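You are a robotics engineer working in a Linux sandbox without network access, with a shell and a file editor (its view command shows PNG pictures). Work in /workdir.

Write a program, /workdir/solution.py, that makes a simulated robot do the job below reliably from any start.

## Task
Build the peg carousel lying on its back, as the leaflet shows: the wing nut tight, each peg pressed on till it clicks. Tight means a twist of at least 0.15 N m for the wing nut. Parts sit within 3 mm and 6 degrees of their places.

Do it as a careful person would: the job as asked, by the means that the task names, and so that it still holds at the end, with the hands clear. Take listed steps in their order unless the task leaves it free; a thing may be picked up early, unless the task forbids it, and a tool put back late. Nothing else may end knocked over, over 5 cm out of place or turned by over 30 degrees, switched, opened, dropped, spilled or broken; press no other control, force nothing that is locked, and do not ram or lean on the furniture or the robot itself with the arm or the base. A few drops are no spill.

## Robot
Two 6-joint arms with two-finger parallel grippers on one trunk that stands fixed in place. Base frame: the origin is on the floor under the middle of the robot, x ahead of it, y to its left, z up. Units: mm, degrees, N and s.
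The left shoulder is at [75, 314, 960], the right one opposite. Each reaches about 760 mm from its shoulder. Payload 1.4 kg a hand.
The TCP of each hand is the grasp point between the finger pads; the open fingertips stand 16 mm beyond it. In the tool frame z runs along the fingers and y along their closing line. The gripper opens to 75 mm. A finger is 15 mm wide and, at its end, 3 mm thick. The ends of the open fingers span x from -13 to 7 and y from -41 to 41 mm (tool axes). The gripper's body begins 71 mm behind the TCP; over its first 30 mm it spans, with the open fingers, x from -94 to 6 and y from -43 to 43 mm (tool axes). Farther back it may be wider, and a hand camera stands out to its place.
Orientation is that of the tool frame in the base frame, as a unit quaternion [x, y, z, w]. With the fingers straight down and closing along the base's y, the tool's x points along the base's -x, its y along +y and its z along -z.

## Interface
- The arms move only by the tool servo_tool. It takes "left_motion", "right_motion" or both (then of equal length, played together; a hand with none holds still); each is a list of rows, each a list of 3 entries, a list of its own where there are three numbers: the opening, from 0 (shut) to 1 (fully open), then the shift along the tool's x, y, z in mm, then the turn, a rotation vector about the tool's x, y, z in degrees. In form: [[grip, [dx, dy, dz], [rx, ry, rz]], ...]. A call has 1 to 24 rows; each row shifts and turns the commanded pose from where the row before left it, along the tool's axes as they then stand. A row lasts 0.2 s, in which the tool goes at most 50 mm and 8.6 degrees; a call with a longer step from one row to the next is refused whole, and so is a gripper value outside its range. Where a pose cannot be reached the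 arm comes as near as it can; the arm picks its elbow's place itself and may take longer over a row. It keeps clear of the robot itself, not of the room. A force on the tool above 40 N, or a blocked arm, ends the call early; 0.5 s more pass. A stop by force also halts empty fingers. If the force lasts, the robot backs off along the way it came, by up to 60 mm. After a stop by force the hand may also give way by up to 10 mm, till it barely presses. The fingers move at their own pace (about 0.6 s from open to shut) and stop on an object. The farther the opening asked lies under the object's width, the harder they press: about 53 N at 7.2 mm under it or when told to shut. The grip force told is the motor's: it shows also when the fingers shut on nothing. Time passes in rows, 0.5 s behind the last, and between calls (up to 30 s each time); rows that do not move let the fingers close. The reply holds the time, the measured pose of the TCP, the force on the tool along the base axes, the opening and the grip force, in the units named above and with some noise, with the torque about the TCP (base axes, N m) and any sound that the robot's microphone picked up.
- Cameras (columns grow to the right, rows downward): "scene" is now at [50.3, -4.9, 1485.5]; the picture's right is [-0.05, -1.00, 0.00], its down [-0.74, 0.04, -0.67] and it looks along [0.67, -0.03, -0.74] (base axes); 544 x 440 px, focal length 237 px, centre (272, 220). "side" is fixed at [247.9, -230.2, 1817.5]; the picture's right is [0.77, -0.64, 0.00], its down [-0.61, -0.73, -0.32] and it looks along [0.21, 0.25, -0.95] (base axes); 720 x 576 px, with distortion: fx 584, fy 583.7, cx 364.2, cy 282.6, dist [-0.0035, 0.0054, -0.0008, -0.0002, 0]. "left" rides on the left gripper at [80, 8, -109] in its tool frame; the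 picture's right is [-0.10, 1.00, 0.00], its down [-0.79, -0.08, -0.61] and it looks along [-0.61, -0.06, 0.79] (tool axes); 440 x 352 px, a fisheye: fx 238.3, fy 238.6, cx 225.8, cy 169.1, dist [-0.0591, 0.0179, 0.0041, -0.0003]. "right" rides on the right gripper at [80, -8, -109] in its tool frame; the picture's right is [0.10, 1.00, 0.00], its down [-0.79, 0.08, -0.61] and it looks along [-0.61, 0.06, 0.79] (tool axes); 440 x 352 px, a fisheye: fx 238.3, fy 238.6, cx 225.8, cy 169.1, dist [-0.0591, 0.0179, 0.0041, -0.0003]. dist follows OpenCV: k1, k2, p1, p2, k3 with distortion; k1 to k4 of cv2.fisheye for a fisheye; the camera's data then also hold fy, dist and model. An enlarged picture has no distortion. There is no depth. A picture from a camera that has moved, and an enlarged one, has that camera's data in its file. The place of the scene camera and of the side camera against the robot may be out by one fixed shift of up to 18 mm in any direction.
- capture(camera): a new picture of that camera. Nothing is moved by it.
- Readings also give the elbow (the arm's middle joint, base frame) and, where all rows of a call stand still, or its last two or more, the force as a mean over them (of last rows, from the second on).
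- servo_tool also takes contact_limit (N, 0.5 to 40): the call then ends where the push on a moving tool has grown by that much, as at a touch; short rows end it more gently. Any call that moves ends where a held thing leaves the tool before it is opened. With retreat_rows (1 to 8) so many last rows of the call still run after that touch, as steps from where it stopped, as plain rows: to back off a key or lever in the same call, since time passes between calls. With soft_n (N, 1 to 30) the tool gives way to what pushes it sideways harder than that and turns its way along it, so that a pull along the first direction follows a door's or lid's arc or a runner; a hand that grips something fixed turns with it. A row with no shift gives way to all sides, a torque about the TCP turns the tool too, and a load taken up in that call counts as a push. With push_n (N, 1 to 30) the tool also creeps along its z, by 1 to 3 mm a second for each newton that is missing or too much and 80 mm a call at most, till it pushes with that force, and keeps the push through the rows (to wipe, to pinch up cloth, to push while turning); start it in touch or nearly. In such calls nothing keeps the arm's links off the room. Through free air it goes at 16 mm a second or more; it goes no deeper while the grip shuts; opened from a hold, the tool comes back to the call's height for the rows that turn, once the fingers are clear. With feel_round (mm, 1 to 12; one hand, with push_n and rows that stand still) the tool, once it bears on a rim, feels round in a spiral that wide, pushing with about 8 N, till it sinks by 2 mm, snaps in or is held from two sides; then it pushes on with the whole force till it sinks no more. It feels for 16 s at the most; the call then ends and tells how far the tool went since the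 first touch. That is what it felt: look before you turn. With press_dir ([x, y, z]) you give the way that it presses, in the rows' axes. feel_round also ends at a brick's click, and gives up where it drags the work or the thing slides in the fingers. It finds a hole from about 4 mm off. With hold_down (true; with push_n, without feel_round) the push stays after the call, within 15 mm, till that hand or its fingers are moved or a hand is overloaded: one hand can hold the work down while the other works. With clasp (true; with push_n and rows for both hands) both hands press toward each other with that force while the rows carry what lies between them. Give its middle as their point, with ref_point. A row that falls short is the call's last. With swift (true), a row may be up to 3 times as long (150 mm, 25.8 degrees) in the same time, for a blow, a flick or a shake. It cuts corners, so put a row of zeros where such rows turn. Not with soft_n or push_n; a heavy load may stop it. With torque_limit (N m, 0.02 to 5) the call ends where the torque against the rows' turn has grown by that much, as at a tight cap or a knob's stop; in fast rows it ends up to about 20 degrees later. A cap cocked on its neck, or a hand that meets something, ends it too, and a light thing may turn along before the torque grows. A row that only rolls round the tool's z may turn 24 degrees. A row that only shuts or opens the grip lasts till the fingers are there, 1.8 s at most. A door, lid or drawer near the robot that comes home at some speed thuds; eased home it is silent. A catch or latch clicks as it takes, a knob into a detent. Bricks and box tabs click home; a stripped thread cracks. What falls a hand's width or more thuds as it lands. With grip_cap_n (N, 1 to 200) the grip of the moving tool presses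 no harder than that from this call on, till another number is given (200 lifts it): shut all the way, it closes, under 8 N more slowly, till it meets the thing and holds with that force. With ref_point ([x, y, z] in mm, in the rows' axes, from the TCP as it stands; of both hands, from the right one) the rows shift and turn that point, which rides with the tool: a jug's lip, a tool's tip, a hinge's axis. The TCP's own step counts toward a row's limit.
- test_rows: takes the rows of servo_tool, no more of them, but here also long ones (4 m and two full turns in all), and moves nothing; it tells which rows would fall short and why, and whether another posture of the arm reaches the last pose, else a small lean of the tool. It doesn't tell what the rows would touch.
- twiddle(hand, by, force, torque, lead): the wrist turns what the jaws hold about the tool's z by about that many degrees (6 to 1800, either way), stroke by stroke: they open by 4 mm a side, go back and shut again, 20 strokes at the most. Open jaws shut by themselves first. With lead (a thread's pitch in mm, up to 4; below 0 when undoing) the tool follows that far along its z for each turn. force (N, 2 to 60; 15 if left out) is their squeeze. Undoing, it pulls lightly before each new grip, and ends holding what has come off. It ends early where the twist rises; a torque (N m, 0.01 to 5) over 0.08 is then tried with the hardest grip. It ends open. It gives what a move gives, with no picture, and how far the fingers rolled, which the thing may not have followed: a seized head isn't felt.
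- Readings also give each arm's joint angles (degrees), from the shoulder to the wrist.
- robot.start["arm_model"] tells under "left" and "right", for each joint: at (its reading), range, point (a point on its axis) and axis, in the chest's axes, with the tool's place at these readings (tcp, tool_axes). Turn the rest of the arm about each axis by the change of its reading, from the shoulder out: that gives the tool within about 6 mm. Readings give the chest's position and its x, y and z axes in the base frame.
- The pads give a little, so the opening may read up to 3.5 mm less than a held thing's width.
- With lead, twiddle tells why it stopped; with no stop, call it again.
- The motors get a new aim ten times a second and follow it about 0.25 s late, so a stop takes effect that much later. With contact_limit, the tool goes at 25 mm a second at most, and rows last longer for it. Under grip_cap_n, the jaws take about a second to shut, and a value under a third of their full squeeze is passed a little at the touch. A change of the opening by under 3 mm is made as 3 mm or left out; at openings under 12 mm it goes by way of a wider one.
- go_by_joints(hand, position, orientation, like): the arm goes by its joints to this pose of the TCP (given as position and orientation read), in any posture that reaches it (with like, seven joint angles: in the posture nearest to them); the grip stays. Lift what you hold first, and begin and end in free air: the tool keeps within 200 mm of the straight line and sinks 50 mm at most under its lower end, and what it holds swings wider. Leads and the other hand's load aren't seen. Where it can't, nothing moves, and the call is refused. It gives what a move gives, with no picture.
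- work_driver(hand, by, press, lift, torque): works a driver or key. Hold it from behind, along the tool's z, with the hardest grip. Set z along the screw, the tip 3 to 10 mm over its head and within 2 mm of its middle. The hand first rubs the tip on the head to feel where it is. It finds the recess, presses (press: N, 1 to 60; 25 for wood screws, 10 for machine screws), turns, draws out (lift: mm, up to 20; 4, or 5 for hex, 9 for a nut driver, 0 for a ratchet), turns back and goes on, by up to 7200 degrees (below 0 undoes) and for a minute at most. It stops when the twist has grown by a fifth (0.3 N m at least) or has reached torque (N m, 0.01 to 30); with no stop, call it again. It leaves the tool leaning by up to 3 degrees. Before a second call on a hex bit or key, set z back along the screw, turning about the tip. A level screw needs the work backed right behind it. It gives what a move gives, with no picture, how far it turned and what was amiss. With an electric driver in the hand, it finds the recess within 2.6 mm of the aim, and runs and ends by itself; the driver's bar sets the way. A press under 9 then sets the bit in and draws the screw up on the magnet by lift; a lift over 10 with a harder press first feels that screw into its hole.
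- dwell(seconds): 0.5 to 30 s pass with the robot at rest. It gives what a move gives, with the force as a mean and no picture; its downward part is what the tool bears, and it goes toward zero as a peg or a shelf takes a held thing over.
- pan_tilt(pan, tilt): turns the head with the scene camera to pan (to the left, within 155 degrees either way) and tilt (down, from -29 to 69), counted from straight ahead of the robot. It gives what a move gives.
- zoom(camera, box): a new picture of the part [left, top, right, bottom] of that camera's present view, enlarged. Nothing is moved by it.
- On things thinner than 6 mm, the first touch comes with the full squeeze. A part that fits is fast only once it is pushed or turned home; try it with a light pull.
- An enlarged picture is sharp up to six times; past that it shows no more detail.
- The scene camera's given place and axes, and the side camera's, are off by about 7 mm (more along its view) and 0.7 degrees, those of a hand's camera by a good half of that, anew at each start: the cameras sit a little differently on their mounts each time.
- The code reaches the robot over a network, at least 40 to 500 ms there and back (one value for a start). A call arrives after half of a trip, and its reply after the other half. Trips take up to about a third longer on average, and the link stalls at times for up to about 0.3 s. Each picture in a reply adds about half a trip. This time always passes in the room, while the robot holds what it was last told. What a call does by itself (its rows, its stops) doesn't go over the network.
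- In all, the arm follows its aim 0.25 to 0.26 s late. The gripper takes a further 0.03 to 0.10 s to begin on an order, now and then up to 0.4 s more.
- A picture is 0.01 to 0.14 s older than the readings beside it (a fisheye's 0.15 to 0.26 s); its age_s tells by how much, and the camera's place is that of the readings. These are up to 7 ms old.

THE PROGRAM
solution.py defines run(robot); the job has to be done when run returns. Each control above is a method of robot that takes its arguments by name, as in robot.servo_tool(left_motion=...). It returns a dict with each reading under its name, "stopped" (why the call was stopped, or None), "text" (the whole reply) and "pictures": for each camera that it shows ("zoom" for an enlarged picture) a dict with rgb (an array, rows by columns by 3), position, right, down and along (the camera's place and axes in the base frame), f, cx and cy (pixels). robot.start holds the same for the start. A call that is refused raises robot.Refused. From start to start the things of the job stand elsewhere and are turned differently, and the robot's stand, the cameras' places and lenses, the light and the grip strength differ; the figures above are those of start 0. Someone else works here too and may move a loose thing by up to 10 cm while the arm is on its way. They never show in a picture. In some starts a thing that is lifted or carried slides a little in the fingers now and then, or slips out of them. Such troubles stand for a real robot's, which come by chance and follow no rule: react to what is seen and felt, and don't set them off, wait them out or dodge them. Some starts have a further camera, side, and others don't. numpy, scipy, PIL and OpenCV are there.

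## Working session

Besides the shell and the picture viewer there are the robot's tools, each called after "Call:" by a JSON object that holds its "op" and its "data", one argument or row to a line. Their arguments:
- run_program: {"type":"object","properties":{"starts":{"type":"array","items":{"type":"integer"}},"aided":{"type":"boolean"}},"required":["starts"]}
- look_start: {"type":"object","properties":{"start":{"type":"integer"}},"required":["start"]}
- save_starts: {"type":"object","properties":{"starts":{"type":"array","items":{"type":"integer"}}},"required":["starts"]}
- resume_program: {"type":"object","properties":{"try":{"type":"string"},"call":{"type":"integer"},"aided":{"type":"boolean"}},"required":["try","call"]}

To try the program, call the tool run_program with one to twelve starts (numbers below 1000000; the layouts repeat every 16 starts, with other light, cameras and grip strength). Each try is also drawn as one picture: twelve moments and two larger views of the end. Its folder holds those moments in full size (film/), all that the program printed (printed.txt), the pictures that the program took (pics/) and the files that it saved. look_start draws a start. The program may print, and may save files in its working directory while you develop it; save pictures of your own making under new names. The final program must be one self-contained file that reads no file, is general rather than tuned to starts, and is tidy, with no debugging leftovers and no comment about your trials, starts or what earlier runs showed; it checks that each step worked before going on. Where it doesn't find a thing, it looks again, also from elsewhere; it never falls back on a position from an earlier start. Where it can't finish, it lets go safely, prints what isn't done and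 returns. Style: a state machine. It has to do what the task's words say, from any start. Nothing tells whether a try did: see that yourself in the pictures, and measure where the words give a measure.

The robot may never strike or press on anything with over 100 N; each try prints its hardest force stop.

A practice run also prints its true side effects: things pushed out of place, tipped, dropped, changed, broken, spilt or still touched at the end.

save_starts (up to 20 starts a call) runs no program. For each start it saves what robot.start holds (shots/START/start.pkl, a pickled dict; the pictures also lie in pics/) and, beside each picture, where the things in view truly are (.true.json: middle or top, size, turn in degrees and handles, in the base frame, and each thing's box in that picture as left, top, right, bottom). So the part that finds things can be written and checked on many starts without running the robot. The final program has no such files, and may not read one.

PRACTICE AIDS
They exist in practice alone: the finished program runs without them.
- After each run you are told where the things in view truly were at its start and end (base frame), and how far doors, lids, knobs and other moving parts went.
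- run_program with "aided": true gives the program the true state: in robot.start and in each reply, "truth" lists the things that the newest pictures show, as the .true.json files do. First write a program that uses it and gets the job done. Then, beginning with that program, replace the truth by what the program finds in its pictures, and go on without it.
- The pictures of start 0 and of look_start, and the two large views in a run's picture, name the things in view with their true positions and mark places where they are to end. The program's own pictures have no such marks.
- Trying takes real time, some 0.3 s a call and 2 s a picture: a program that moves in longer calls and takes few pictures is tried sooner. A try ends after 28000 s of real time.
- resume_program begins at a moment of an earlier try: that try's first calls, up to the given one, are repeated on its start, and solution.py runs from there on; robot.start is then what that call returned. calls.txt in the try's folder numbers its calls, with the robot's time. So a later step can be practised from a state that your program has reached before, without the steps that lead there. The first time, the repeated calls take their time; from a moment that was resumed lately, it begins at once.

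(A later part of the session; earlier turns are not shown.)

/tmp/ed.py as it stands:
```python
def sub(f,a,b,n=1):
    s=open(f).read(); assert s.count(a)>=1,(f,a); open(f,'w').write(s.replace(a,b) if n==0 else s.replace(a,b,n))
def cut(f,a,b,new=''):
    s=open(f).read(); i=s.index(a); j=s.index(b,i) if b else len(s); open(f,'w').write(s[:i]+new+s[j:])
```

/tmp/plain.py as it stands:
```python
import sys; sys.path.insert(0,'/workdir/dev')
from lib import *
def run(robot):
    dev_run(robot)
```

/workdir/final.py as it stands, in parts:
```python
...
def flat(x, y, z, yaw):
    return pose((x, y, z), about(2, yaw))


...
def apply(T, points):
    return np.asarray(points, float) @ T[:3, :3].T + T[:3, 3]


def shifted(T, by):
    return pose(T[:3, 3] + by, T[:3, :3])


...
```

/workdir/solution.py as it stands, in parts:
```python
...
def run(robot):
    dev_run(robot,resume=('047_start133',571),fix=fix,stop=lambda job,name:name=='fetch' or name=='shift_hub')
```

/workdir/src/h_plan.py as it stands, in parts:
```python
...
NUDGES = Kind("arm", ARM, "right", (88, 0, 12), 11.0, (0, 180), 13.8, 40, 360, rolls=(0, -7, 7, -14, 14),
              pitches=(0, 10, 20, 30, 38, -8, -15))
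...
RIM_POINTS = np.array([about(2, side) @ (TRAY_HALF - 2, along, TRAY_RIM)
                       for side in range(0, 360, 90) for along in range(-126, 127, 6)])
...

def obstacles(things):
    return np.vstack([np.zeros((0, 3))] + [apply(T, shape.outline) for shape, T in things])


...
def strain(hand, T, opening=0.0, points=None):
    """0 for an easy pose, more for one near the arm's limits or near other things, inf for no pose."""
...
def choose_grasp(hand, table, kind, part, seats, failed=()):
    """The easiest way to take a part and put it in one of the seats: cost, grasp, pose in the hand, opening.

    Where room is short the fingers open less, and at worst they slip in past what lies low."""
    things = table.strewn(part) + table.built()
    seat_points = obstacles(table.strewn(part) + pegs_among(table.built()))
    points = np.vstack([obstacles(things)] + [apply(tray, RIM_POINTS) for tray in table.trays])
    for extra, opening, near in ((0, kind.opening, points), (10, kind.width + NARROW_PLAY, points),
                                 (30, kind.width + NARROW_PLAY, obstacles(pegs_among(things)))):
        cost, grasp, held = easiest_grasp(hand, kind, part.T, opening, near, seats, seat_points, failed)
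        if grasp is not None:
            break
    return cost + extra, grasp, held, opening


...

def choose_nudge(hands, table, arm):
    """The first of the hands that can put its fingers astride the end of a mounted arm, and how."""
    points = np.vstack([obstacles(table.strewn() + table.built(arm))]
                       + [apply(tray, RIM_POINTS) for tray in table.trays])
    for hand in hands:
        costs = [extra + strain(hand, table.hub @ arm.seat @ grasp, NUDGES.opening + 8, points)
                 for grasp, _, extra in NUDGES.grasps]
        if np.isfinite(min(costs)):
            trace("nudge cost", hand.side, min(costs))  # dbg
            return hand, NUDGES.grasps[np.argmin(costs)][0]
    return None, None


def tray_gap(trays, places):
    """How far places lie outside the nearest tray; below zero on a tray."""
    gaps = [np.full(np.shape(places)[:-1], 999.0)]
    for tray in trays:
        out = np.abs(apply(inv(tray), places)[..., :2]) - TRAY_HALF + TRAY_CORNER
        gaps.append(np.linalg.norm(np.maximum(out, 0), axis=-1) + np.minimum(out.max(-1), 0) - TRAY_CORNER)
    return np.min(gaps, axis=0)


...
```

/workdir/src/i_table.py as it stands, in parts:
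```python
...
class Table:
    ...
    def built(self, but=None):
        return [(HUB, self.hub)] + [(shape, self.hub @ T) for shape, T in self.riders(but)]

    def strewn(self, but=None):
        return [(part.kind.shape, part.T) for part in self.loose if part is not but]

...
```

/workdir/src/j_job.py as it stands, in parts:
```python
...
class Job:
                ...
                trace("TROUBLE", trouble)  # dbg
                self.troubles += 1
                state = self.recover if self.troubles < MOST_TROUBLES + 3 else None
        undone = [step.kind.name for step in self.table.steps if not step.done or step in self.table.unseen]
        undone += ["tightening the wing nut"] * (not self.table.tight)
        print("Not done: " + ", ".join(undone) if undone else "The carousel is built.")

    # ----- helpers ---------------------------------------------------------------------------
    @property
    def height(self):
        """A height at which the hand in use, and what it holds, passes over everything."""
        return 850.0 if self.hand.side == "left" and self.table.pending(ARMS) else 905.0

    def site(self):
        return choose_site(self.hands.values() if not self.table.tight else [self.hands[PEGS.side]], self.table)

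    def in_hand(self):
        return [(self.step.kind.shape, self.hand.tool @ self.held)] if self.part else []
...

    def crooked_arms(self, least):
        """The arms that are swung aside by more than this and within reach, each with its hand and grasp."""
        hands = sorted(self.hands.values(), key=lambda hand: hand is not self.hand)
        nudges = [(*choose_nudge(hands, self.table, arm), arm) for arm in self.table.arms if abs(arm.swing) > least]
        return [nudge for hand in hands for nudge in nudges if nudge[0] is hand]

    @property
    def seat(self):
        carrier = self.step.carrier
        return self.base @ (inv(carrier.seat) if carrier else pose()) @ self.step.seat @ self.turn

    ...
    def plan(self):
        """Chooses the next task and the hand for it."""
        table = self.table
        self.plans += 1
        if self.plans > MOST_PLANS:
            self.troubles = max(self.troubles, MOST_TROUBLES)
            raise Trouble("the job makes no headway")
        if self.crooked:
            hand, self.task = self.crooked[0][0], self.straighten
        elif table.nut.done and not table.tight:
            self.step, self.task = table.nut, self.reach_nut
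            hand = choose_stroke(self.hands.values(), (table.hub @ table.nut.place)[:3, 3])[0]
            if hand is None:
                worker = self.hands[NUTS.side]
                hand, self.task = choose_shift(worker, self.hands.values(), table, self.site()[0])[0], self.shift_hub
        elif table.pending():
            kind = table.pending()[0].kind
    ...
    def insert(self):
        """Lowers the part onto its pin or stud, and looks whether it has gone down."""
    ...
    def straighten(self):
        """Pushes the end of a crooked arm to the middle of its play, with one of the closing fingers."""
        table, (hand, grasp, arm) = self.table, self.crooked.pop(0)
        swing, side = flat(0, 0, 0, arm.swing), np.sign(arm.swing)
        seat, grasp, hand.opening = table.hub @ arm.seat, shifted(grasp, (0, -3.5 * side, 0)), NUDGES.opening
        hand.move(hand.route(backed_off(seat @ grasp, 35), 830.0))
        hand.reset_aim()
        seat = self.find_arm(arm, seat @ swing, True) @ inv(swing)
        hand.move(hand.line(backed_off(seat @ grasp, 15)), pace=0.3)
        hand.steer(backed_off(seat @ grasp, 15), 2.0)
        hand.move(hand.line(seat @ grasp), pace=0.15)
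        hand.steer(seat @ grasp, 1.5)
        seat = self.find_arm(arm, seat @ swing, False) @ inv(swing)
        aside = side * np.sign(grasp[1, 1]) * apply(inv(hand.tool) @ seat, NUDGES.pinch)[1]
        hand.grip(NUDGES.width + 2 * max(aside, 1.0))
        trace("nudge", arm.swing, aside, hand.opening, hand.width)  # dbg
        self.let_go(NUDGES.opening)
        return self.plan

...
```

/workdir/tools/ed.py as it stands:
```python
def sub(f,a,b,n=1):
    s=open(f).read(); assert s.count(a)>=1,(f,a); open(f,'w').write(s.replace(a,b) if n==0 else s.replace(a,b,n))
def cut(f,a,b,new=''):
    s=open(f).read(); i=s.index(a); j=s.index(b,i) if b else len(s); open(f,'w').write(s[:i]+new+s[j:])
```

```bash
cd /workdir && python - <<'E'
import sys; sys.path.insert(0,'tools')
from ed import *
J,T,P='src/j_job.py','src/i_table.py','src/h_plan.py'
cut(P,"def choose_nudge(","def tray_gap(",'''def choose_nudge(hand, table, arm):
    """How the hand can put its fingers astride the end of a mounted arm, if at all."""
    points = table.obstacles(table.strewn() + table.built(arm))
    costs = [extra + strain(hand, table.hub @ arm.seat @ grasp, NUDGES.opening + 8, points)
             for grasp, _, extra in NUDGES.grasps]
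    return NUDGES.grasps[np.argmin(costs)][0] if np.isfinite(min(costs)) else None


''')
sub(P,"points = table.obstacles(table.strewn() + table.built(arm))","points = obstacles(table.strewn() + table.built(arm), table.trays)")
sub(P,'''def obstacles(things):
    return np.vstack([np.zeros((0, 3))] + [apply(T, shape.outline) for shape, T in things])''','''def obstacles(things, trays=()):
    return np.vstack([np.zeros((0, 3))] + [apply(T, shape.outline) for shape, T in things]
                     + [apply(tray, RIM_POINTS) for tray in trays])''')
sub(P,"    points = np.vstack([obstacles(things)] + [apply(tray, RIM_POINTS) for tray in table.trays])\n","    points = obstacles(things, table.trays)\n")
cut(J,"    def crooked_arms(self, least):","    @property\n    def seat(self)",'''    def crooked_arms(self, least):
        """The arms that are swung aside by more than this angle, and that the hand in use can get at."""
        return [arm for arm in self.table.arms
                if abs(arm.swing) > least and choose_nudge(self.hand, self.table, arm) is not None]

''')
sub(J,"            hand, self.task = self.crooked[0][0], self.straighten","            hand, self.task = self.hand, self.straighten")
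sub(J,'''        table, (hand, grasp, arm) = self.table, self.crooked.pop(0)
        swing, side = flat(0, 0, 0, arm.swing), np.sign(arm.swing)
        seat, grasp, hand.opening = table.hub @ arm.seat, shifted(grasp, (0, -3.5 * side, 0)), NUDGES.opening
''','''        table, hand, arm = self.table, self.hand, self.crooked.pop(0)
        grasp, swing, side = choose_nudge(hand, table, arm), flat(0, 0, 0, arm.swing), np.sign(arm.swing)
        if grasp is None:
            return self.plan
        seat, grasp, hand.opening = table.hub @ arm.seat, shifted(grasp, (0, -3.5 * side, 0)), NUDGES.opening
''')
E
python -c "import sys; sys.path.insert(0,'dev'); import lib"
```

```text
(no output)
```

```bash
cd /workdir && sed -i "s/dev_run(robot,resume=('047_start133',571),fix=fix,/dev_run(robot,resume=('047_start133',571),state='check_arms',fix=fix,/" solution.py && cat solution.py
```

```text
import sys; sys.path.insert(0,'/workdir/dev')
from lib import *
def fix(job):
    job.slack,job.crooked,job.rounds=0.0,[],0
    job.table.arms=job.table.steps[:6]
    for s in job.table.steps: s.swing=0.0
def run(robot):
    dev_run(robot,resume=('047_start133',571),state='check_arms',fix=fix,stop=lambda job,name:name=='fetch' or name=='shift_hub')
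```

Call:
{"op": "resume_program", "data": {
  "try": "047_start133",
  "call": 571,
  "aided": true
}}

```text
start 133: the program ran to its end; ended at 1388 s after 142 calls; force stops 0; side effects: none; picture: runs/049_start133/film.png
truly, at the start (base frame, mm): carousel hub middle [524.0, -21.0, 761.0], turned -149.0 degrees; carousel arm middle [417.0, 246.0, 758.0], turned -87.0 degrees; carousel arm middle [460.0, 248.0, 758.0], turned -87.0 degrees; carousel arm middle [503.0, 250.0, 758.0], turned -87.0 degrees; carousel arm middle [546.0, 252.0, 758.0], turned -87.0 degrees; carousel arm middle [589.0, 255.0, 758.0], turned -87.0 degrees; carousel arm middle [632.0, 257.0, 758.0], turned -87.0 degrees; locking disc middle [620.0, -278.0, 749.0], turned -97.0 degrees; swivel peg middle [465.0, -232.0, 781.0], turned -97.0 degrees; swivel peg middle [455.0, -307.0, 781.0], turned -97.0 degrees; swivel peg middle [446.0, -381.0, 781.0], turned -97.0 degrees; swivel peg middle [534.0, -241.0, 781.0], turned -97.0 degrees; swivel peg middle [525.0, -316.0, 781.0], turned -97.0 degrees; swivel peg middle [515.0, -390.0, 781.0], turned -97.0 degrees; wing nut middle [607.0, -382.0, 755.0], turned -97.0 degrees; peg tray middle [540.0, -318.0, 746.0], turned -97.0 degrees
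truly, at the end (base frame, mm): carousel hub middle [403.0, -28.0, 761.0], turned 87.0 degrees; carousel arm middle [498.0, -67.0, 754.0], turned -33.0 degrees; carousel arm middle [377.0, -60.0, 754.0], turned -154.0 degrees; carousel arm middle [382.0, 8.0, 754.0], turned 146.0 degrees; carousel arm middle [443.0, 39.0, 754.0], turned 87.0 degrees; carousel arm middle [501.0, 1.0, 754.0], turned 26.0 degrees; carousel arm middle [436.0, -99.0, 754.0], turned -93.0 degrees; locking disc middle [439.0, -31.0, 763.0], turned 126.0 degrees; swivel peg middle [465.0, -232.0, 781.0], turned -97.0 degrees; swivel peg middle [455.0, -307.0, 781.0], turned -97.0 degrees; swivel peg middle [446.0, -381.0, 781.0], turned -97.0 degrees; swivel peg middle [534.0, -241.0, 781.0], turned -97.0 degrees; swivel peg middle [525.0, -316.0, 781.0], turned -97.0 degrees; swivel peg middle [515.0, -390.0, 781.0], turned -97.0 degrees; wing nut middle [439.0, -30.0, 779.0], turned 74.0 degrees; peg tray middle [540.0, -318.0, 746.0], turned -97.0 degrees
real 183 s, cpu 47 s
```

```bash
cd /workdir && grep -a -v -E "steer|spot|seated|reset|nudge cost|sight |STATE (plan|locate)|homeward|width|grasp err" runs/049_start133/log.txt | cut -c1-150
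```

```text
[571] STATE check_arms
[579] hub 1.57 0.89 307 [ 3.9 -2.2  3.2] [ 0.  -1.   1.3]
[580] swings [ 1.9  2.2  0.5 -2.3 -1.9 -0.8]
[580] SWING hub 444 -30 -159 |   2   3  -0  -2  -2   0 | nut -68 z768
[586] STATE reach_nut
[586] stroke right [10. -0.  0.] 220
[589] STATE slacken
[598] undo 95.00 -0.06
[609] hub 1.56 0.88 309 [ 4.2 -0.8  3. ] [ 0.2 -0.8  1.7]
[610] swings [ 2.   2.3  0.5 -2.2 -1.9 -0.7]
[610] SWING hub 443 -30 -159 |   3   3   1  -2  -2   0 | nut 26 z768
[616] STATE straighten
[619] arm fit 0.90 168 [-0.3 -0.2] 0.44
[625] arm fit 0.84 171 [-0.1  0.2] -0.09
[626] nudge 1.98 4.80 23.40 23.70
[629] SWING hub 443 -30 -159 |  -0   3   1  -2  -2   0 | nut 26 z768
[629] STATE straighten
[632] arm fit 0.95 169 [-0.3 -0.1] 0.70
[636] arm fit 0.87 173 [ 0.5 -1.1] 0.05
[637] nudge 2.33 1.65 17.10 16.80
[640] SWING hub 443 -30 -159 |  -0  -0   1  -2  -2   0 | nut 26 z768
[640] STATE straighten
[643] arm fit 1.00 145 [4.5 1.9] -0.39
[649] arm fit 0.72 137 [2.4 0. ] 0.04
[650] nudge -2.17 3.43 20.66 20.70
[653] SWING hub 443 -30 -159 |  -0  -0   1  -0  -2   0 | nut 26 z768
[653] STATE straighten
[656] arm fit 0.66 130 [-8.6  2.9] -0.49
[661] arm fit 0.65 108 [-3.1  0.4] 0.15
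[662] nudge -1.87 4.09 21.97 21.90
[665] SWING hub 443 -30 -159 |  -0  -0   1  -0   1   0 | nut 26 z768
[665] STATE straighten
[668] arm fit 0.98 130 [-1.6  3.2] 0.12
[675] arm fit 0.86 124 [0.1 1. ] 0.07
[676] nudge -0.72 2.35 18.51 18.90
[679] SWING hub 443 -30 -159 |  -0  -0   1  -0   1   1 | nut 26 z768
[679] STATE reach_nut
[679] stroke right [10. -0.  0.] 220
[682] STATE screw
[695] twists [33.  7. 12. 30. 31. 32.] force [-3.1 -2.6 21. ]
[698] STATE check_arms
[698] SWING hub 440 -30 147 |  -1  -1   0  -1   0   0 | nut -73 z768
[706] hub 1.61 0.83 309 [1.  4.5 2.2] [ 0.3 -0.  -3.2]
[707] swings [-0.7 -0.2  0.7  0.1  1.   0.7]
[707] plan peg [ 0.   0.  11.6 20.8  1.6  0. ] [440.9 -33.4] 146.83 site [465. -33.] 15.67 edge 328.00
[713] STATE fetch
```

```bash
cd /workdir && cp /tmp/plain.py solution.py
```

```text
(no output)
```

Call:
{"op": "run_program", "data": {
  "starts": [145,146,147,148,149,150,151,152,153,154,157,160],
  "aided": true
}}

```text
start 145: the program ran to its end; ended at 1898 s after 1044 calls; force stops 0; side effects: none; picture: runs/050_start145/film.png
truly, at the start (base frame, mm): carousel hub middle [491.0, -51.0, 761.0], turned -141.0 degrees; carousel arm middle [372.0, 279.0, 758.0], turned -100.0 degrees; carousel arm middle [414.0, 272.0, 758.0], turned -100.0 degrees; carousel arm middle [456.0, 264.0, 758.0], turned -100.0 degrees; carousel arm middle [499.0, 257.0, 758.0], turned -100.0 degrees; carousel arm middle [541.0, 250.0, 758.0], turned -100.0 degrees; carousel arm middle [583.0, 243.0, 758.0], turned -100.0 degrees; locking disc middle [550.0, -270.0, 749.0], turned -90.0 degrees; swivel peg middle [390.0, -245.0, 781.0], turned -90.0 degrees; swivel peg middle [390.0, -320.0, 781.0], turned -90.0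 degrees; swivel peg middle [390.0, -395.0, 781.0], turned -90.0 degrees; swivel peg middle [460.0, -245.0, 781.0], turned -90.0 degrees; swivel peg middle [460.0, -320.0, 781.0], turned -90.0 degrees; swivel peg middle [460.0, -395.0, 781.0], turned -90.0 degrees; wing nut middle [550.0, -375.0, 755.0], turned -90.0 degrees; arm tray middle [477.0, 261.0, 746.0], turned -100.0 degrees
truly, at the end (base frame, mm): carousel hub middle [389.0, 4.0, 761.0], turned 33.0 degrees; carousel arm middle [413.0, -96.0, 754.0], turned -87.0 degrees; carousel arm middle [467.0, 11.0, 754.0], turned 33.0 degrees; carousel arm middle [347.0, 5.0, 754.0], turned 153.0 degrees; carousel arm middle [406.0, 42.0, 754.0], turned 93.0 degrees; carousel arm middle [471.0, -58.0, 754.0], turned -27.0 degrees; carousel arm middle [351.0, -63.0, 754.0], turned -148.0 degrees; locking disc middle [409.0, -26.0, 763.0], turned 24.0 degrees; swivel peg middle [306.0, 26.0, 795.0], turned 153.0 degrees; swivel peg middle [311.0, -88.0, 795.0], turned 33.0 degrees; swivel peg middle [416.0, -143.0, 795.0], turned 94.0 degrees; swivel peg middle [403.0, 89.0, 795.0], turned 93.0 degrees; swivel peg middle [507.0, 36.0, 795.0], turned -147.0 degrees; swivel peg middle [513.0, -79.0, 795.0], turned -27.0 degrees; wing nut middle [409.0, -27.0, 779.0], turned 26.0 degrees; peg tray middle [473.0, -320.0, 746.0], turned -90.0 degrees
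The carousel is built.
real 1652 s, cpu 160 s

start 146: the program ran to its end; ended at 1806 s after 1131 calls; force stops 0; side effects: none; picture: runs/050_start146/film.png
truly, at the start (base frame, mm): carousel hub middle [490.0, -85.0, 761.0], turned -25.0 degrees; carousel arm middle [366.0, 189.0, 758.0], turned -82.0 degrees; carousel arm middle [409.0, 195.0, 758.0], turned -82.0 degrees; carousel arm middle [451.0, 201.0, 758.0], turned -82.0 degrees; carousel arm middle [494.0, 207.0, 758.0], turned -82.0 degrees; carousel arm middle [536.0, 213.0, 758.0], turned -82.0 degrees; carousel arm middle [579.0, 219.0, 758.0], turned -82.0 degrees; locking disc middle [553.0, -370.0, 749.0], turned -91.0 degrees; swivel peg middle [394.0, -340.0, 781.0], turned -91.0 degrees; swivel peg middle [392.0, -415.0, 781.0], turned -91.0 degrees; swivel peg middle [390.0, -490.0, 781.0], turned -91.0 degrees; swivel peg middle [464.0, -342.0, 781.0], turned -91.0 degrees; swivel peg middle [462.0, -417.0, 781.0], turned -91.0 degrees; swivel peg middle [460.0, -492.0, 781.0], turned -91.0 degrees; wing nut middle [550.0, -474.0, 755.0], turned -91.0 degrees; peg tray middle [477.0, -418.0, 746.0], turned -91.0 degrees
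truly, at the end (base frame, mm): carousel hub middle [403.0, -75.0, 761.0], turned 13.0 degrees; carousel arm middle [390.0, -176.0, 754.0], turned -108.0 degrees; carousel arm middle [365.0, -60.0, 754.0], turned 133.0 degrees; carousel arm middle [432.0, -44.0, 754.0], turned 73.0 degrees; carousel arm middle [479.0, -96.0, 754.0], turned 12.0 degrees; carousel arm middle [344.0, -125.0, 754.0], turned -168.0 degrees; carousel arm middle [457.0, -162.0, 754.0], turned -48.0 degrees; locking disc middle [411.0, -111.0, 763.0], turned 125.0 degrees; swivel peg middle [333.0, -26.0, 795.0], turned 133.0 degrees; swivel peg middle [376.0, -221.0, 795.0], turned 73.0 degrees; swivel peg middle [524.0, -86.0, 795.0], turned 13.0 degrees; swivel peg middle [489.0, -197.0, 795.0], turned 132.0 degrees; swivel peg middle [446.0, 1.0, 795.0], turned 73.0 degrees; swivel peg middle [298.0, -135.0, 795.0], turned 12.0 degrees; wing nut middle [411.0, -111.0, 779.0], turned -146.0 degrees; peg tray middle [475.0, -417.0, 746.0], turned -91.0 degrees
fetch: a part is not where it was seen before
The carousel is built.
real 1772 s, cpu 174 s

start 147: the program ran to its end; ended at 2182 s after 1268 calls; force stops 0; side effects: none; picture: runs/050_start147/film.png
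truly, at the start (base frame, mm): carousel hub middle [525.0, 50.0, 761.0], turned 180.0 degrees; carousel arm middle [417.0, 357.0, 758.0], turned -88.0 degrees; carousel arm middle [460.0, 358.0, 758.0], turned -88.0 degrees; carousel arm middle [503.0, 360.0, 758.0], turned -88.0 degrees; carousel arm middle [546.0, 362.0, 758.0], turned -88.0 degrees; carousel arm middle [589.0, 364.0, 758.0], turned -88.0 degrees; carousel arm middle [632.0, 365.0, 758.0], turned -88.0 degrees; locking disc middle [588.0, -211.0, 749.0], turned -89.0 degrees; swivel peg middle [427.0, -189.0, 781.0], turned -89.0 degrees; swivel peg middle [429.0, -264.0, 781.0], turned -89.0 degrees; swivel peg middle [430.0, -339.0, 781.0], turned -89.0 degrees; swivel peg middle [497.0, -188.0, 781.0], turned -89.0 degrees; swivel peg middle [499.0, -263.0, 781.0], turned -89.0 degrees; swivel peg middle [500.0, -338.0, 781.0], turned -89.0 degrees; wing nut middle [590.0, -316.0, 755.0], turned -89.0 degrees; peg tray middle [514.0, -262.0, 746.0], turned -89.0 degrees
truly, at the end (base frame, mm): carousel hub middle [414.0, -7.0, 761.0], turned 127.0 degrees; carousel arm middle [512.0, 23.0, 754.0], turned 6.0 degrees; carousel arm middle [417.0, -49.0, 754.0], turned -112.0 degrees; carousel arm middle [401.0, 71.0, 754.0], turned 127.0 degrees; carousel arm middle [374.0, 8.0, 754.0], turned -175.0 degrees; carousel arm middle [470.0, 79.0, 754.0], turned 67.0 degrees; carousel arm middle [485.0, -40.0, 754.0], turned -53.0 degrees; locking disc middle [443.0, 15.0, 763.0], turned 79.0 degrees; swivel peg middle [489.0, 122.0, 795.0], turned -112.0 degrees; swivel peg middle [400.0, -92.0, 795.0], turned 68.0 degrees; swivel peg middle [328.0, 3.0, 795.0], turned -173.0 degrees; swivel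 peg middle [558.0, 27.0, 795.0], turned 6.0 degrees; swivel peg middle [373.0, 108.0, 795.0], turned 128.0 degrees; swivel peg middle [513.0, -77.0, 795.0], turned -51.0 degrees; wing nut middle [443.0, 15.0, 779.0], turned -32.0 degrees; arm tray middle [525.0, 361.0, 746.0], turned -88.0 degrees
straighten: an arm is not where it was seen before
straighten: an arm is not where it was seen before
The carousel is built.
real 1921 s, cpu 203 s

start 148: the program ran to its end; ended at 1654 s after 1056 calls; force stops 0; side effects: none; picture: runs/050_start148/film.png
truly, at the start (base frame, mm): carousel hub middle [621.0, -77.0, 761.0], turned -98.0 degrees; carousel arm middle [417.0, 230.0, 758.0], turned -90.0 degrees; carousel arm middle [460.0, 230.0, 758.0], turned -90.0 degrees; carousel arm middle [503.0, 230.0, 758.0], turned -90.0 degrees; carousel arm middle [546.0, 230.0, 758.0], turned -90.0 degrees; carousel arm middle [589.0, 230.0, 758.0], turned -90.0 degrees; carousel arm middle [632.0, 230.0, 758.0], turned -90.0 degrees; locking disc middle [600.0, -320.0, 749.0], turned -90.0 degrees; swivel peg middle [440.0, -295.0, 781.0], turned -90.0 degrees; swivel peg middle [440.0, -370.0, 781.0], turned -90.0 degrees; swivel peg middle [440.0, -445.0, 781.0], turned -90.0 degrees; swivel peg middle [510.0, -295.0, 781.0], turned -90.0 degrees; swivel peg middle [510.0, -370.0, 781.0], turned -90.0 degrees; swivel peg middle [510.0, -445.0, 781.0], turned -90.0 degrees; wing nut middle [600.0, -425.0, 755.0], turned -90.0 degrees; arm tray middle [525.0, 230.0, 746.0], turned -90.0 degrees
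truly, at the end (base frame, mm): carousel hub middle [492.0, -73.0, 761.0], turned -91.0 degrees; carousel arm middle [395.0, -107.0, 754.0], turned -150.0 degrees; carousel arm middle [516.0, -40.0, 754.0], turned 28.0 degrees; carousel arm middle [515.0, -108.0, 754.0], turned -30.0 degrees; carousel arm middle [455.0, -142.0, 754.0], turned -91.0 degrees; carousel arm middle [396.0, -38.0, 754.0], turned 149.0 degrees; carousel arm middle [456.0, -3.0, 754.0], turned 89.0 degrees; locking disc middle [455.0, -73.0, 763.0], turned -104.0 degrees; swivel peg middle [557.0, -18.0, 795.0], turned -151.0 degrees; swivel peg middle [356.0, -14.0, 795.0], turned 149.0 degrees; swivel peg middle [556.0, -131.0, 795.0], turned -28.0 degrees; swivel peg middle [354.0, -130.0, 795.0], turned 30.0 degrees; swivel peg middle [454.0, -189.0, 795.0], turned -91.0 degrees; swivel peg middle [456.0, 43.0, 795.0], turned 90.0 degrees; wing nut middle [455.0, -73.0, 779.0], turned 113.0 degrees; peg tray middle [523.0, -370.0, 746.0], turned -90.0 degrees
The carousel is built.
real 1584 s, cpu 129 s

start 149: the program ran to its end; ended at 2020 s after 1026 calls; force stops 0; side effects: none; picture: runs/050_start149/film.png
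truly, at the start (base frame, mm): carousel hub middle [524.0, -21.0, 761.0], turned -149.0 degrees; carousel arm middle [417.0, 246.0, 758.0], turned -87.0 degrees; carousel arm middle [460.0, 248.0, 758.0], turned -87.0 degrees; carousel arm middle [503.0, 250.0, 758.0], turned -87.0 degrees; carousel arm middle [546.0, 252.0, 758.0], turned -87.0 degrees; carousel arm middle [589.0, 255.0, 758.0], turned -87.0 degrees; carousel arm middle [632.0, 257.0, 758.0], turned -87.0 degrees; locking disc middle [620.0, -278.0, 749.0], turned -97.0 degrees; swivel peg middle [465.0, -232.0, 781.0], turned -97.0 degrees; swivel peg middle [455.0, -307.0, 781.0], turned -97.0 degrees; swivel peg middle [446.0, -381.0, 781.0], turned -97.0 degrees; swivel peg middle [534.0, -241.0, 781.0], turned -97.0 degrees; swivel peg middle [525.0, -316.0, 781.0], turned -97.0 degrees; swivel peg middle [515.0, -390.0, 781.0], turned -97.0 degrees; wing nut middle [607.0, -382.0, 755.0], turned -97.0 degrees; arm tray middle [525.0, 252.0, 746.0], turned -87.0 degrees
truly, at the end (base frame, mm): carousel hub middle [426.0, -48.0, 761.0], turned 123.0 degrees; carousel arm middle [525.0, -24.0, 754.0], turned 3.0 degrees; carousel arm middle [425.0, -90.0, 754.0], turned -117.0 degrees; carousel arm middle [387.0, -32.0, 754.0], turned -177.0 degrees; carousel arm middle [419.0, 30.0, 754.0], turned 123.0 degrees; carousel arm middle [488.0, 33.0, 754.0], turned 62.0 degrees; carousel arm middle [494.0, -86.0, 754.0], turned -57.0 degrees; locking disc middle [457.0, -29.0, 763.0], turned 70.0 degrees; swivel peg middle [510.0, 74.0, 795.0], turned -117.0 degrees; swivel peg middle [404.0, -132.0, 795.0], turned 64.0 degrees; swivel peg middle [394.0, 69.0, 795.0], turned 123.0 degrees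; swivel peg middle [572.0, -22.0, 795.0], turned 4.0 degrees; swivel peg middle [340.0, -34.0, 795.0], turned -176.0 degrees; swivel peg middle [519.0, -125.0, 795.0], turned -56.0 degrees; wing nut middle [457.0, -28.0, 779.0], turned -40.0 degrees; peg tray middle [539.0, -318.0, 746.0], turned -97.0 degrees
The carousel is built.
real 1695 s, cpu 145 s

start 150: the program ran to its end; ended at 1695 s after 993 calls; force stops 0; side effects: none; picture: runs/050_start150/film.png
truly, at the start (base frame, mm): carousel hub middle [584.0, -132.0, 761.0], turned -67.0 degrees; carousel arm middle [415.0, 192.0, 758.0], turned -89.0 degrees; carousel arm middle [458.0, 193.0, 758.0], turned -89.0 degrees; carousel arm middle [501.0, 193.0, 758.0], turned -89.0 degrees; carousel arm middle [544.0, 194.0, 758.0], turned -89.0 degrees; carousel arm middle [587.0, 194.0, 758.0], turned -89.0 degrees; carousel arm middle [630.0, 195.0, 758.0], turned -89.0 degrees; locking disc middle [576.0, -353.0, 749.0], turned -85.0 degrees; swivel peg middle [414.0, -342.0, 781.0], turned -85.0 degrees; swivel peg middle [421.0, -417.0, 781.0], turned -85.0 degrees; swivel peg middle [427.0, -491.0, 781.0], turned -85.0 degrees; swivel peg middle [484.0, -336.0, 781.0], turned -85.0 degrees; swivel peg middle [491.0, -410.0, 781.0], turned -85.0 degrees; swivel peg middle [497.0, -485.0, 781.0], turned -85.0 degrees; wing nut middle [585.0, -457.0, 755.0], turned -85.0 degrees; peg tray middle [506.0, -409.0, 746.0], turned -85.0 degrees
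truly, at the end (base frame, mm): carousel hub middle [493.0, -93.0, 761.0], turned -61.0 degrees; carousel arm middle [425.0, -169.0, 754.0], turned -122.0 degrees; carousel arm middle [496.0, -51.0, 754.0], turned 60.0 degrees; carousel arm middle [530.0, -112.0, 754.0], turned -2.0 degrees; carousel arm middle [494.0, -172.0, 754.0], turned -62.0 degrees; carousel arm middle [392.0, -108.0, 754.0], turned 178.0 degrees; carousel arm middle [428.0, -50.0, 754.0], turned 119.0 degrees; locking disc middle [461.0, -110.0, 763.0], turned -112.0 degrees; swivel peg middle [345.0, -106.0, 795.0], turned -1.0 degrees; swivel peg middle [400.0, -209.0, 795.0], turned -122.0 degrees; swivel peg middle [515.0, -213.0, 795.0], turned -62.0 degrees; swivel peg middle [577.0, -113.0, 795.0], turned -2.0 degrees; swivel peg middle [405.0, -9.0, 795.0], turned -61.0 degrees; swivel peg middle [520.0, -11.0, 795.0], turned 59.0 degrees; wing nut middle [461.0, -110.0, 779.0], turned 135.0 degrees; peg tray middle [504.0, -409.0, 746.0], turned -85.0 degrees
The carousel is built.
real 1512 s, cpu 131 s

start 151: the program ran to its end; ended at 2600 s after 1452 calls; force stops 0; side effects: none; picture: runs/050_start151/film.png
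truly, at the start (base frame, mm): carousel hub middle [427.0, -163.0, 761.0], turned 138.0 degrees; carousel arm middle [271.0, 167.0, 758.0], turned -97.0 degrees; carousel arm middle [314.0, 162.0, 758.0], turned -97.0 degrees; carousel arm middle [357.0, 157.0, 758.0], turned -97.0 degrees; carousel arm middle [400.0, 152.0, 758.0], turned -97.0 degrees; carousel arm middle [442.0, 146.0, 758.0], turned -97.0 degrees; carousel arm middle [485.0, 141.0, 758.0], turned -97.0 degrees; locking disc middle [450.0, -370.0, 749.0], turned -90.0 degrees; swivel peg middle [290.0, -345.0, 781.0], turned -90.0 degrees; swivel peg middle [290.0, -420.0, 781.0], turned -90.0 degrees; swivel peg middle [290.0, -495.0, 781.0], turned -90.0 degrees; swivel peg middle [360.0, -345.0, 781.0], turned -90.0 degrees; swivel peg middle [360.0, -420.0, 781.0], turned -90.0 degrees; swivel peg middle [360.0, -495.0, 781.0], turned -90.0 degrees; wing nut middle [450.0, -475.0, 755.0], turned -90.0 degrees; arm tray middle [378.0, 154.0, 746.0], turned -97.0 degrees
truly, at the end (base frame, mm): carousel hub middle [324.0, -156.0, 761.0], turned 121.0 degrees; carousel arm middle [424.0, -135.0, 754.0], turned 2.0 degrees; carousel arm middle [318.0, -79.0, 754.0], turned 124.0 degrees; carousel arm middle [322.0, -197.0, 754.0], turned -119.0 degrees; carousel arm middle [287.0, -138.0, 754.0], turned -179.0 degrees; carousel arm middle [389.0, -77.0, 754.0], turned 61.0 degrees; carousel arm middle [391.0, -196.0, 754.0], turned -59.0 degrees; locking disc middle [356.0, -136.0, 763.0], turned -162.0 degrees; swivel peg middle [300.0, -238.0, 795.0], turned 61.0 degrees; swivel peg middle [471.0, -134.0, 795.0], turned 2.0 degrees; swivel peg middle [415.0, -236.0, 795.0], turned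 -59.0 degrees; swivel peg middle [240.0, -139.0, 795.0], turned 1.0 degrees; swivel peg middle [411.0, -36.0, 795.0], turned 61.0 degrees; swivel peg middle [292.0, -40.0, 795.0], turned 124.0 degrees; wing nut middle [356.0, -137.0, 779.0], turned -42.0 degrees; peg tray middle [374.0, -420.0, 746.0], turned -90.0 degrees
lift_off: the peg will not go down
The carousel is built.
real 2371 s, cpu 248 s

start 152: the program ran to its end; ended at 2442 s after 1480 calls; force stops 0; side effects: none; picture: runs/050_start152/film.png
truly, at the start (base frame, mm): carousel hub middle [422.0, 72.0, 761.0], turned 85.0 degrees; carousel arm middle [318.0, 397.0, 758.0], turned -98.0 degrees; carousel arm middle [361.0, 391.0, 758.0], turned -98.0 degrees; carousel arm middle [403.0, 384.0, 758.0], turned -98.0 degrees; carousel arm middle [446.0, 378.0, 758.0], turned -98.0 degrees; carousel arm middle [488.0, 372.0, 758.0], turned -98.0 degrees; carousel arm middle [531.0, 366.0, 758.0], turned -98.0 degrees; locking disc middle [493.0, -170.0, 749.0], turned -93.0 degrees; swivel peg middle [335.0, -138.0, 781.0], turned -93.0 degrees; swivel peg middle [331.0, -213.0, 781.0], turned -93.0 degrees; swivel peg middle [328.0, -288.0, 781.0], turned -93.0 degrees; swivel peg middle [404.0, -141.0, 781.0], turned -93.0 degrees; swivel peg middle [401.0, -216.0, 781.0], turned -93.0 degrees; swivel peg middle [398.0, -291.0, 781.0], turned -93.0 degrees; wing nut middle [488.0, -275.0, 755.0], turned -93.0 degrees; arm tray middle [425.0, 382.0, 746.0], turned -98.0 degrees
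truly, at the end (base frame, mm): carousel hub middle [352.0, 97.0, 761.0], turned 24.0 degrees; carousel arm middle [304.0, 36.0, 754.0], turned -157.0 degrees; carousel arm middle [424.0, 24.0, 754.0], turned -34.0 degrees; carousel arm middle [430.0, 92.0, 754.0], turned 24.0 degrees; carousel arm middle [375.0, 132.0, 754.0], turned 84.0 degrees; carousel arm middle [312.0, 105.0, 754.0], turned 143.0 degrees; carousel arm middle [360.0, -6.0, 754.0], turned -96.0 degrees; locking disc middle [367.0, 63.0, 763.0], turned -22.0 degrees; swivel peg middle [473.0, 111.0, 795.0], turned 25.0 degrees; swivel peg middle [274.0, 133.0, 795.0], turned 143.0 degrees; swivel peg middle [356.0, -52.0, 795.0], turned -96.0 degrees; swivel peg middle [380.0, 178.0, 795.0], turned -96.0 degrees; swivel peg middle [261.0, 18.0, 795.0], turned -156.0 degrees; swivel peg middle [463.0, -2.0, 795.0], turned 147.0 degrees; wing nut middle [367.0, 64.0, 779.0], turned -140.0 degrees; arm tray middle [425.0, 382.0, 746.0], turned -98.0 degrees
The carousel is built.
real 2265 s, cpu 210 s

start 153: the program ran to its end; ended at 2225 s after 1285 calls; force stops 0; side effects: none; picture: runs/050_start153/film.png
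truly, at the start (base frame, mm): carousel hub middle [543.0, -87.0, 761.0], turned 22.0 degrees; carousel arm middle [424.0, 153.0, 758.0], turned -75.0 degrees; carousel arm middle [465.0, 165.0, 758.0], turned -75.0 degrees; carousel arm middle [507.0, 176.0, 758.0], turned -75.0 degrees; carousel arm middle [558.0, 179.0, 758.0], turned -79.0 degrees; carousel arm middle [590.0, 199.0, 758.0], turned -75.0 degrees; carousel arm middle [631.0, 211.0, 758.0], turned -75.0 degrees; locking disc middle [586.0, -301.0, 749.0], turned -86.0 degrees; swivel peg middle [424.0, -288.0, 781.0], turned -86.0 degrees; swivel peg middle [430.0, -363.0, 781.0], turned -86.0 degrees; swivel peg middle [436.0, -438.0, 781.0], turned -86.0 degrees; swivel peg middle [494.0, -283.0, 781.0], turned -86.0 degrees; swivel peg middle [500.0, -357.0, 781.0], turned -86.0 degrees; swivel peg middle [506.0, -432.0, 781.0], turned -86.0 degrees; wing nut middle [594.0, -405.0, 755.0], turned -86.0 degrees; peg tray middle [515.0, -356.0, 746.0], turned -86.0 degrees
truly, at the end (base frame, mm): carousel hub middle [444.0, -62.0, 761.0], turned 43.0 degrees; carousel arm middle [486.0, -156.0, 754.0], turned -77.0 degrees; carousel arm middle [403.0, -69.0, 754.0], turned 163.0 degrees; carousel arm middle [454.0, -21.0, 754.0], turned 103.0 degrees; carousel arm middle [520.0, -41.0, 754.0], turned 44.0 degrees; carousel arm middle [536.0, -108.0, 754.0], turned -16.0 degrees; carousel arm middle [419.0, -136.0, 754.0], turned -137.0 degrees; locking disc middle [469.0, -89.0, 763.0], turned 37.0 degrees; swivel peg middle [496.0, -201.0, 795.0], turned 104.0 degrees; swivel peg middle [444.0, 24.0, 795.0], turned 103.0 degrees; swivel peg middle [554.0, -8.0, 795.0], turned 43.0 degrees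; swivel peg middle [385.0, -167.0, 795.0], turned -138.0 degrees; swivel peg middle [581.0, -120.0, 795.0], turned -16.0 degrees; swivel peg middle [359.0, -56.0, 795.0], turned -16.0 degrees; wing nut middle [470.0, -89.0, 779.0], turned -117.0 degrees; peg tray middle [514.0, -356.0, 746.0], turned -85.0 degrees
The carousel is built.
real 1916 s, cpu 211 s

start 154: the program ran to its end; ended at 2154 s after 1326 calls; force stops 0; side effects: none; picture: runs/050_start154/film.png
truly, at the start (base frame, mm): carousel hub middle [497.0, 2.0, 761.0], turned -159.0 degrees; carousel arm middle [314.0, 346.0, 758.0], turned -92.0 degrees; carousel arm middle [357.0, 345.0, 758.0], turned -92.0 degrees; carousel arm middle [400.0, 343.0, 758.0], turned -92.0 degrees; carousel arm middle [443.0, 341.0, 758.0], turned -92.0 degrees; carousel arm middle [486.0, 340.0, 758.0], turned -92.0 degrees; carousel arm middle [529.0, 338.0, 758.0], turned -92.0 degrees; locking disc middle [507.0, -220.0, 749.0], turned -93.0 degrees; swivel peg middle [349.0, -186.0, 781.0], turned -93.0 degrees; swivel peg middle [345.0, -261.0, 781.0], turned -93.0 degrees; swivel peg middle [341.0, -336.0, 781.0], turned -93.0 degrees; swivel peg middle [419.0, -190.0, 781.0], turned -93.0 degrees; swivel peg middle [415.0, -265.0, 781.0], turned -93.0 degrees; swivel peg middle [410.0, -340.0, 781.0], turned -93.0 degrees; wing nut middle [501.0, -325.0, 755.0], turned -93.0 degrees; peg tray middle [430.0, -266.0, 746.0], turned -93.0 degrees
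truly, at the end (base frame, mm): carousel hub middle [365.0, 78.0, 761.0], turned -16.0 degrees; carousel arm middle [288.0, 61.0, 754.0], turned 164.0 degrees; carousel arm middle [421.0, 24.0, 754.0], turned -16.0 degrees; carousel arm middle [337.0, 109.0, 754.0], turned 106.0 degrees; carousel arm middle [404.0, 92.0, 754.0], turned 45.0 degrees; carousel arm middle [372.0, -24.0, 754.0], turned -76.0 degrees; carousel arm middle [305.0, -6.0, 754.0], turned -136.0 degrees; locking disc middle [355.0, 43.0, 763.0], turned -1.0 degrees; swivel peg middle [324.0, 154.0, 795.0], turned 106.0 degrees; swivel peg middle [437.0, 125.0, 795.0], turned 45.0 degrees; swivel peg middle [272.0, -39.0, 795.0], turned -136.0 degrees; swivel peg middle [243.0, 74.0, 795.0], turned -14.0 degrees; swivel peg middle [384.0, -70.0, 795.0], turned -75.0 degrees; swivel peg middle [467.0, 12.0, 795.0], turned 165.0 degrees; wing nut middle [355.0, 43.0, 779.0], turned -25.0 degrees; arm tray middle [422.0, 342.0, 746.0], turned -92.0 degrees
The carousel is built.
real 1895 s, cpu 214 s

start 157: the program ran to its end; ended at 2557 s after 1313 calls; force stops 0; side effects: none; picture: runs/050_start157/film.png
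truly, at the start (base frame, mm): carousel hub middle [436.0, 59.0, 761.0], turned 0.0 degrees; carousel arm middle [316.0, 343.0, 758.0], turned -92.0 degrees; carousel arm middle [359.0, 341.0, 758.0], turned -92.0 degrees; carousel arm middle [402.0, 339.0, 758.0], turned -92.0 degrees; carousel arm middle [445.0, 338.0, 758.0], turned -92.0 degrees; carousel arm middle [488.0, 336.0, 758.0], turned -92.0 degrees; carousel arm middle [531.0, 334.0, 758.0], turned -92.0 degrees; locking disc middle [524.0, -212.0, 749.0], turned -93.0 degrees; swivel peg middle [366.0, -177.0, 781.0], turned -93.0 degrees; swivel peg middle [361.0, -252.0, 781.0], turned -93.0 degrees; swivel peg middle [357.0, -327.0, 781.0], turned -93.0 degrees; swivel peg middle [436.0, -182.0, 781.0], turned -93.0 degrees; swivel peg middle [431.0, -256.0, 781.0], turned -93.0 degrees; swivel peg middle [427.0, -331.0, 781.0], turned -93.0 degrees; wing nut middle [518.0, -317.0, 755.0], turned -93.0 degrees; arm tray middle [424.0, 339.0, 746.0], turned -92.0 degrees
truly, at the end (base frame, mm): carousel hub middle [326.0, 10.0, 761.0], turned 140.0 degrees; carousel arm middle [414.0, 62.0, 754.0], turned 20.0 degrees; carousel arm middle [284.0, 14.0, 754.0], turned -159.0 degrees; carousel arm middle [338.0, -30.0, 754.0], turned -100.0 degrees; carousel arm middle [295.0, 82.0, 754.0], turned 142.0 degrees; carousel arm middle [361.0, 107.0, 754.0], turned 80.0 degrees; carousel arm middle [403.0, -5.0, 754.0], turned -38.0 degrees; locking disc middle [350.0, 38.0, 763.0], turned -78.0 degrees; swivel peg middle [369.0, 153.0, 795.0], turned 81.0 degrees; swivel peg middle [241.0, -3.0, 795.0], turned -159.0 degrees; swivel peg middle [329.0, -75.0, 795.0], turned -100.0 degrees;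 swivel peg middle [259.0, 111.0, 795.0], turned -38.0 degrees; swivel peg middle [458.0, 78.0, 795.0], turned -160.0 degrees; swivel peg middle [440.0, -34.0, 795.0], turned 143.0 degrees; wing nut middle [349.0, 39.0, 779.0], turned -18.0 degrees; arm tray middle [424.0, 339.0, 746.0], turned -92.0 degrees
The carousel is built.
real 2091 s, cpu 196 s

start 160: the program ran to its end; ended at 2305 s after 1288 calls; force stops 0; side effects: none; picture: runs/050_start160/film.png
truly, at the start (base frame, mm): carousel hub middle [474.0, 116.0, 761.0], turned 79.0 degrees; carousel arm middle [414.0, 337.0, 758.0], turned -95.0 degrees; carousel arm middle [457.0, 334.0, 758.0], turned -95.0 degrees; carousel arm middle [500.0, 330.0, 758.0], turned -95.0 degrees; carousel arm middle [543.0, 326.0, 758.0], turned -95.0 degrees; carousel arm middle [586.0, 323.0, 758.0], turned -95.0 degrees; carousel arm middle [629.0, 319.0, 758.0], turned -95.0 degrees; locking disc middle [623.0, -159.0, 749.0], turned -91.0 degrees; swivel peg middle [463.0, -133.0, 781.0], turned -91.0 degrees; swivel peg middle [462.0, -208.0, 781.0], turned -91.0 degrees; swivel peg middle [462.0, -283.0, 781.0], turned -91.0 degrees; swivel peg middle [533.0, -133.0, 781.0], turned -91.0 degrees; swivel peg middle [532.0, -208.0, 781.0], turned -91.0 degrees; swivel peg middle [532.0, -283.0, 781.0], turned -91.0 degrees; wing nut middle [622.0, -264.0, 755.0], turned -91.0 degrees; arm tray middle [521.0, 328.0, 746.0], turned -95.0 degrees
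truly, at the end (base frame, mm): carousel hub middle [393.0, 37.0, 761.0], turned 114.0 degrees; carousel arm middle [495.0, 46.0, 754.0], turned -4.0 degrees; carousel arm middle [396.0, 114.0, 754.0], turned 117.0 degrees; carousel arm middle [386.0, -5.0, 754.0], turned -125.0 degrees; carousel arm middle [357.0, 58.0, 754.0], turned 175.0 degrees; carousel arm middle [465.0, 110.0, 754.0], turned 57.0 degrees; carousel arm middle [455.0, -11.0, 754.0], turned -65.0 degrees; locking disc middle [426.0, 52.0, 763.0], turned 70.0 degrees; swivel peg middle [541.0, 43.0, 795.0], turned -4.0 degrees; swivel peg middle [490.0, 149.0, 795.0], turned -122.0 degrees; swivel peg middle [374.0, 156.0, 795.0], turned 118.0 degrees; swivel peg middle [474.0, -53.0, 795.0], turned -64.0 degrees; swivel peg middle [311.0, 62.0, 795.0], turned 176.0 degrees; swivel peg middle [359.0, -43.0, 795.0], turned -124.0 degrees; wing nut middle [426.0, 52.0, 779.0], turned -45.0 degrees; arm tray middle [522.0, 328.0, 746.0], turned -95.0 degrees
straighten: an arm is not where it was seen before
straighten: an arm is not where it was seen before
straighten: an arm is not where it was seen before
The carousel is built.
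real 2030 s, cpu 217 s
```

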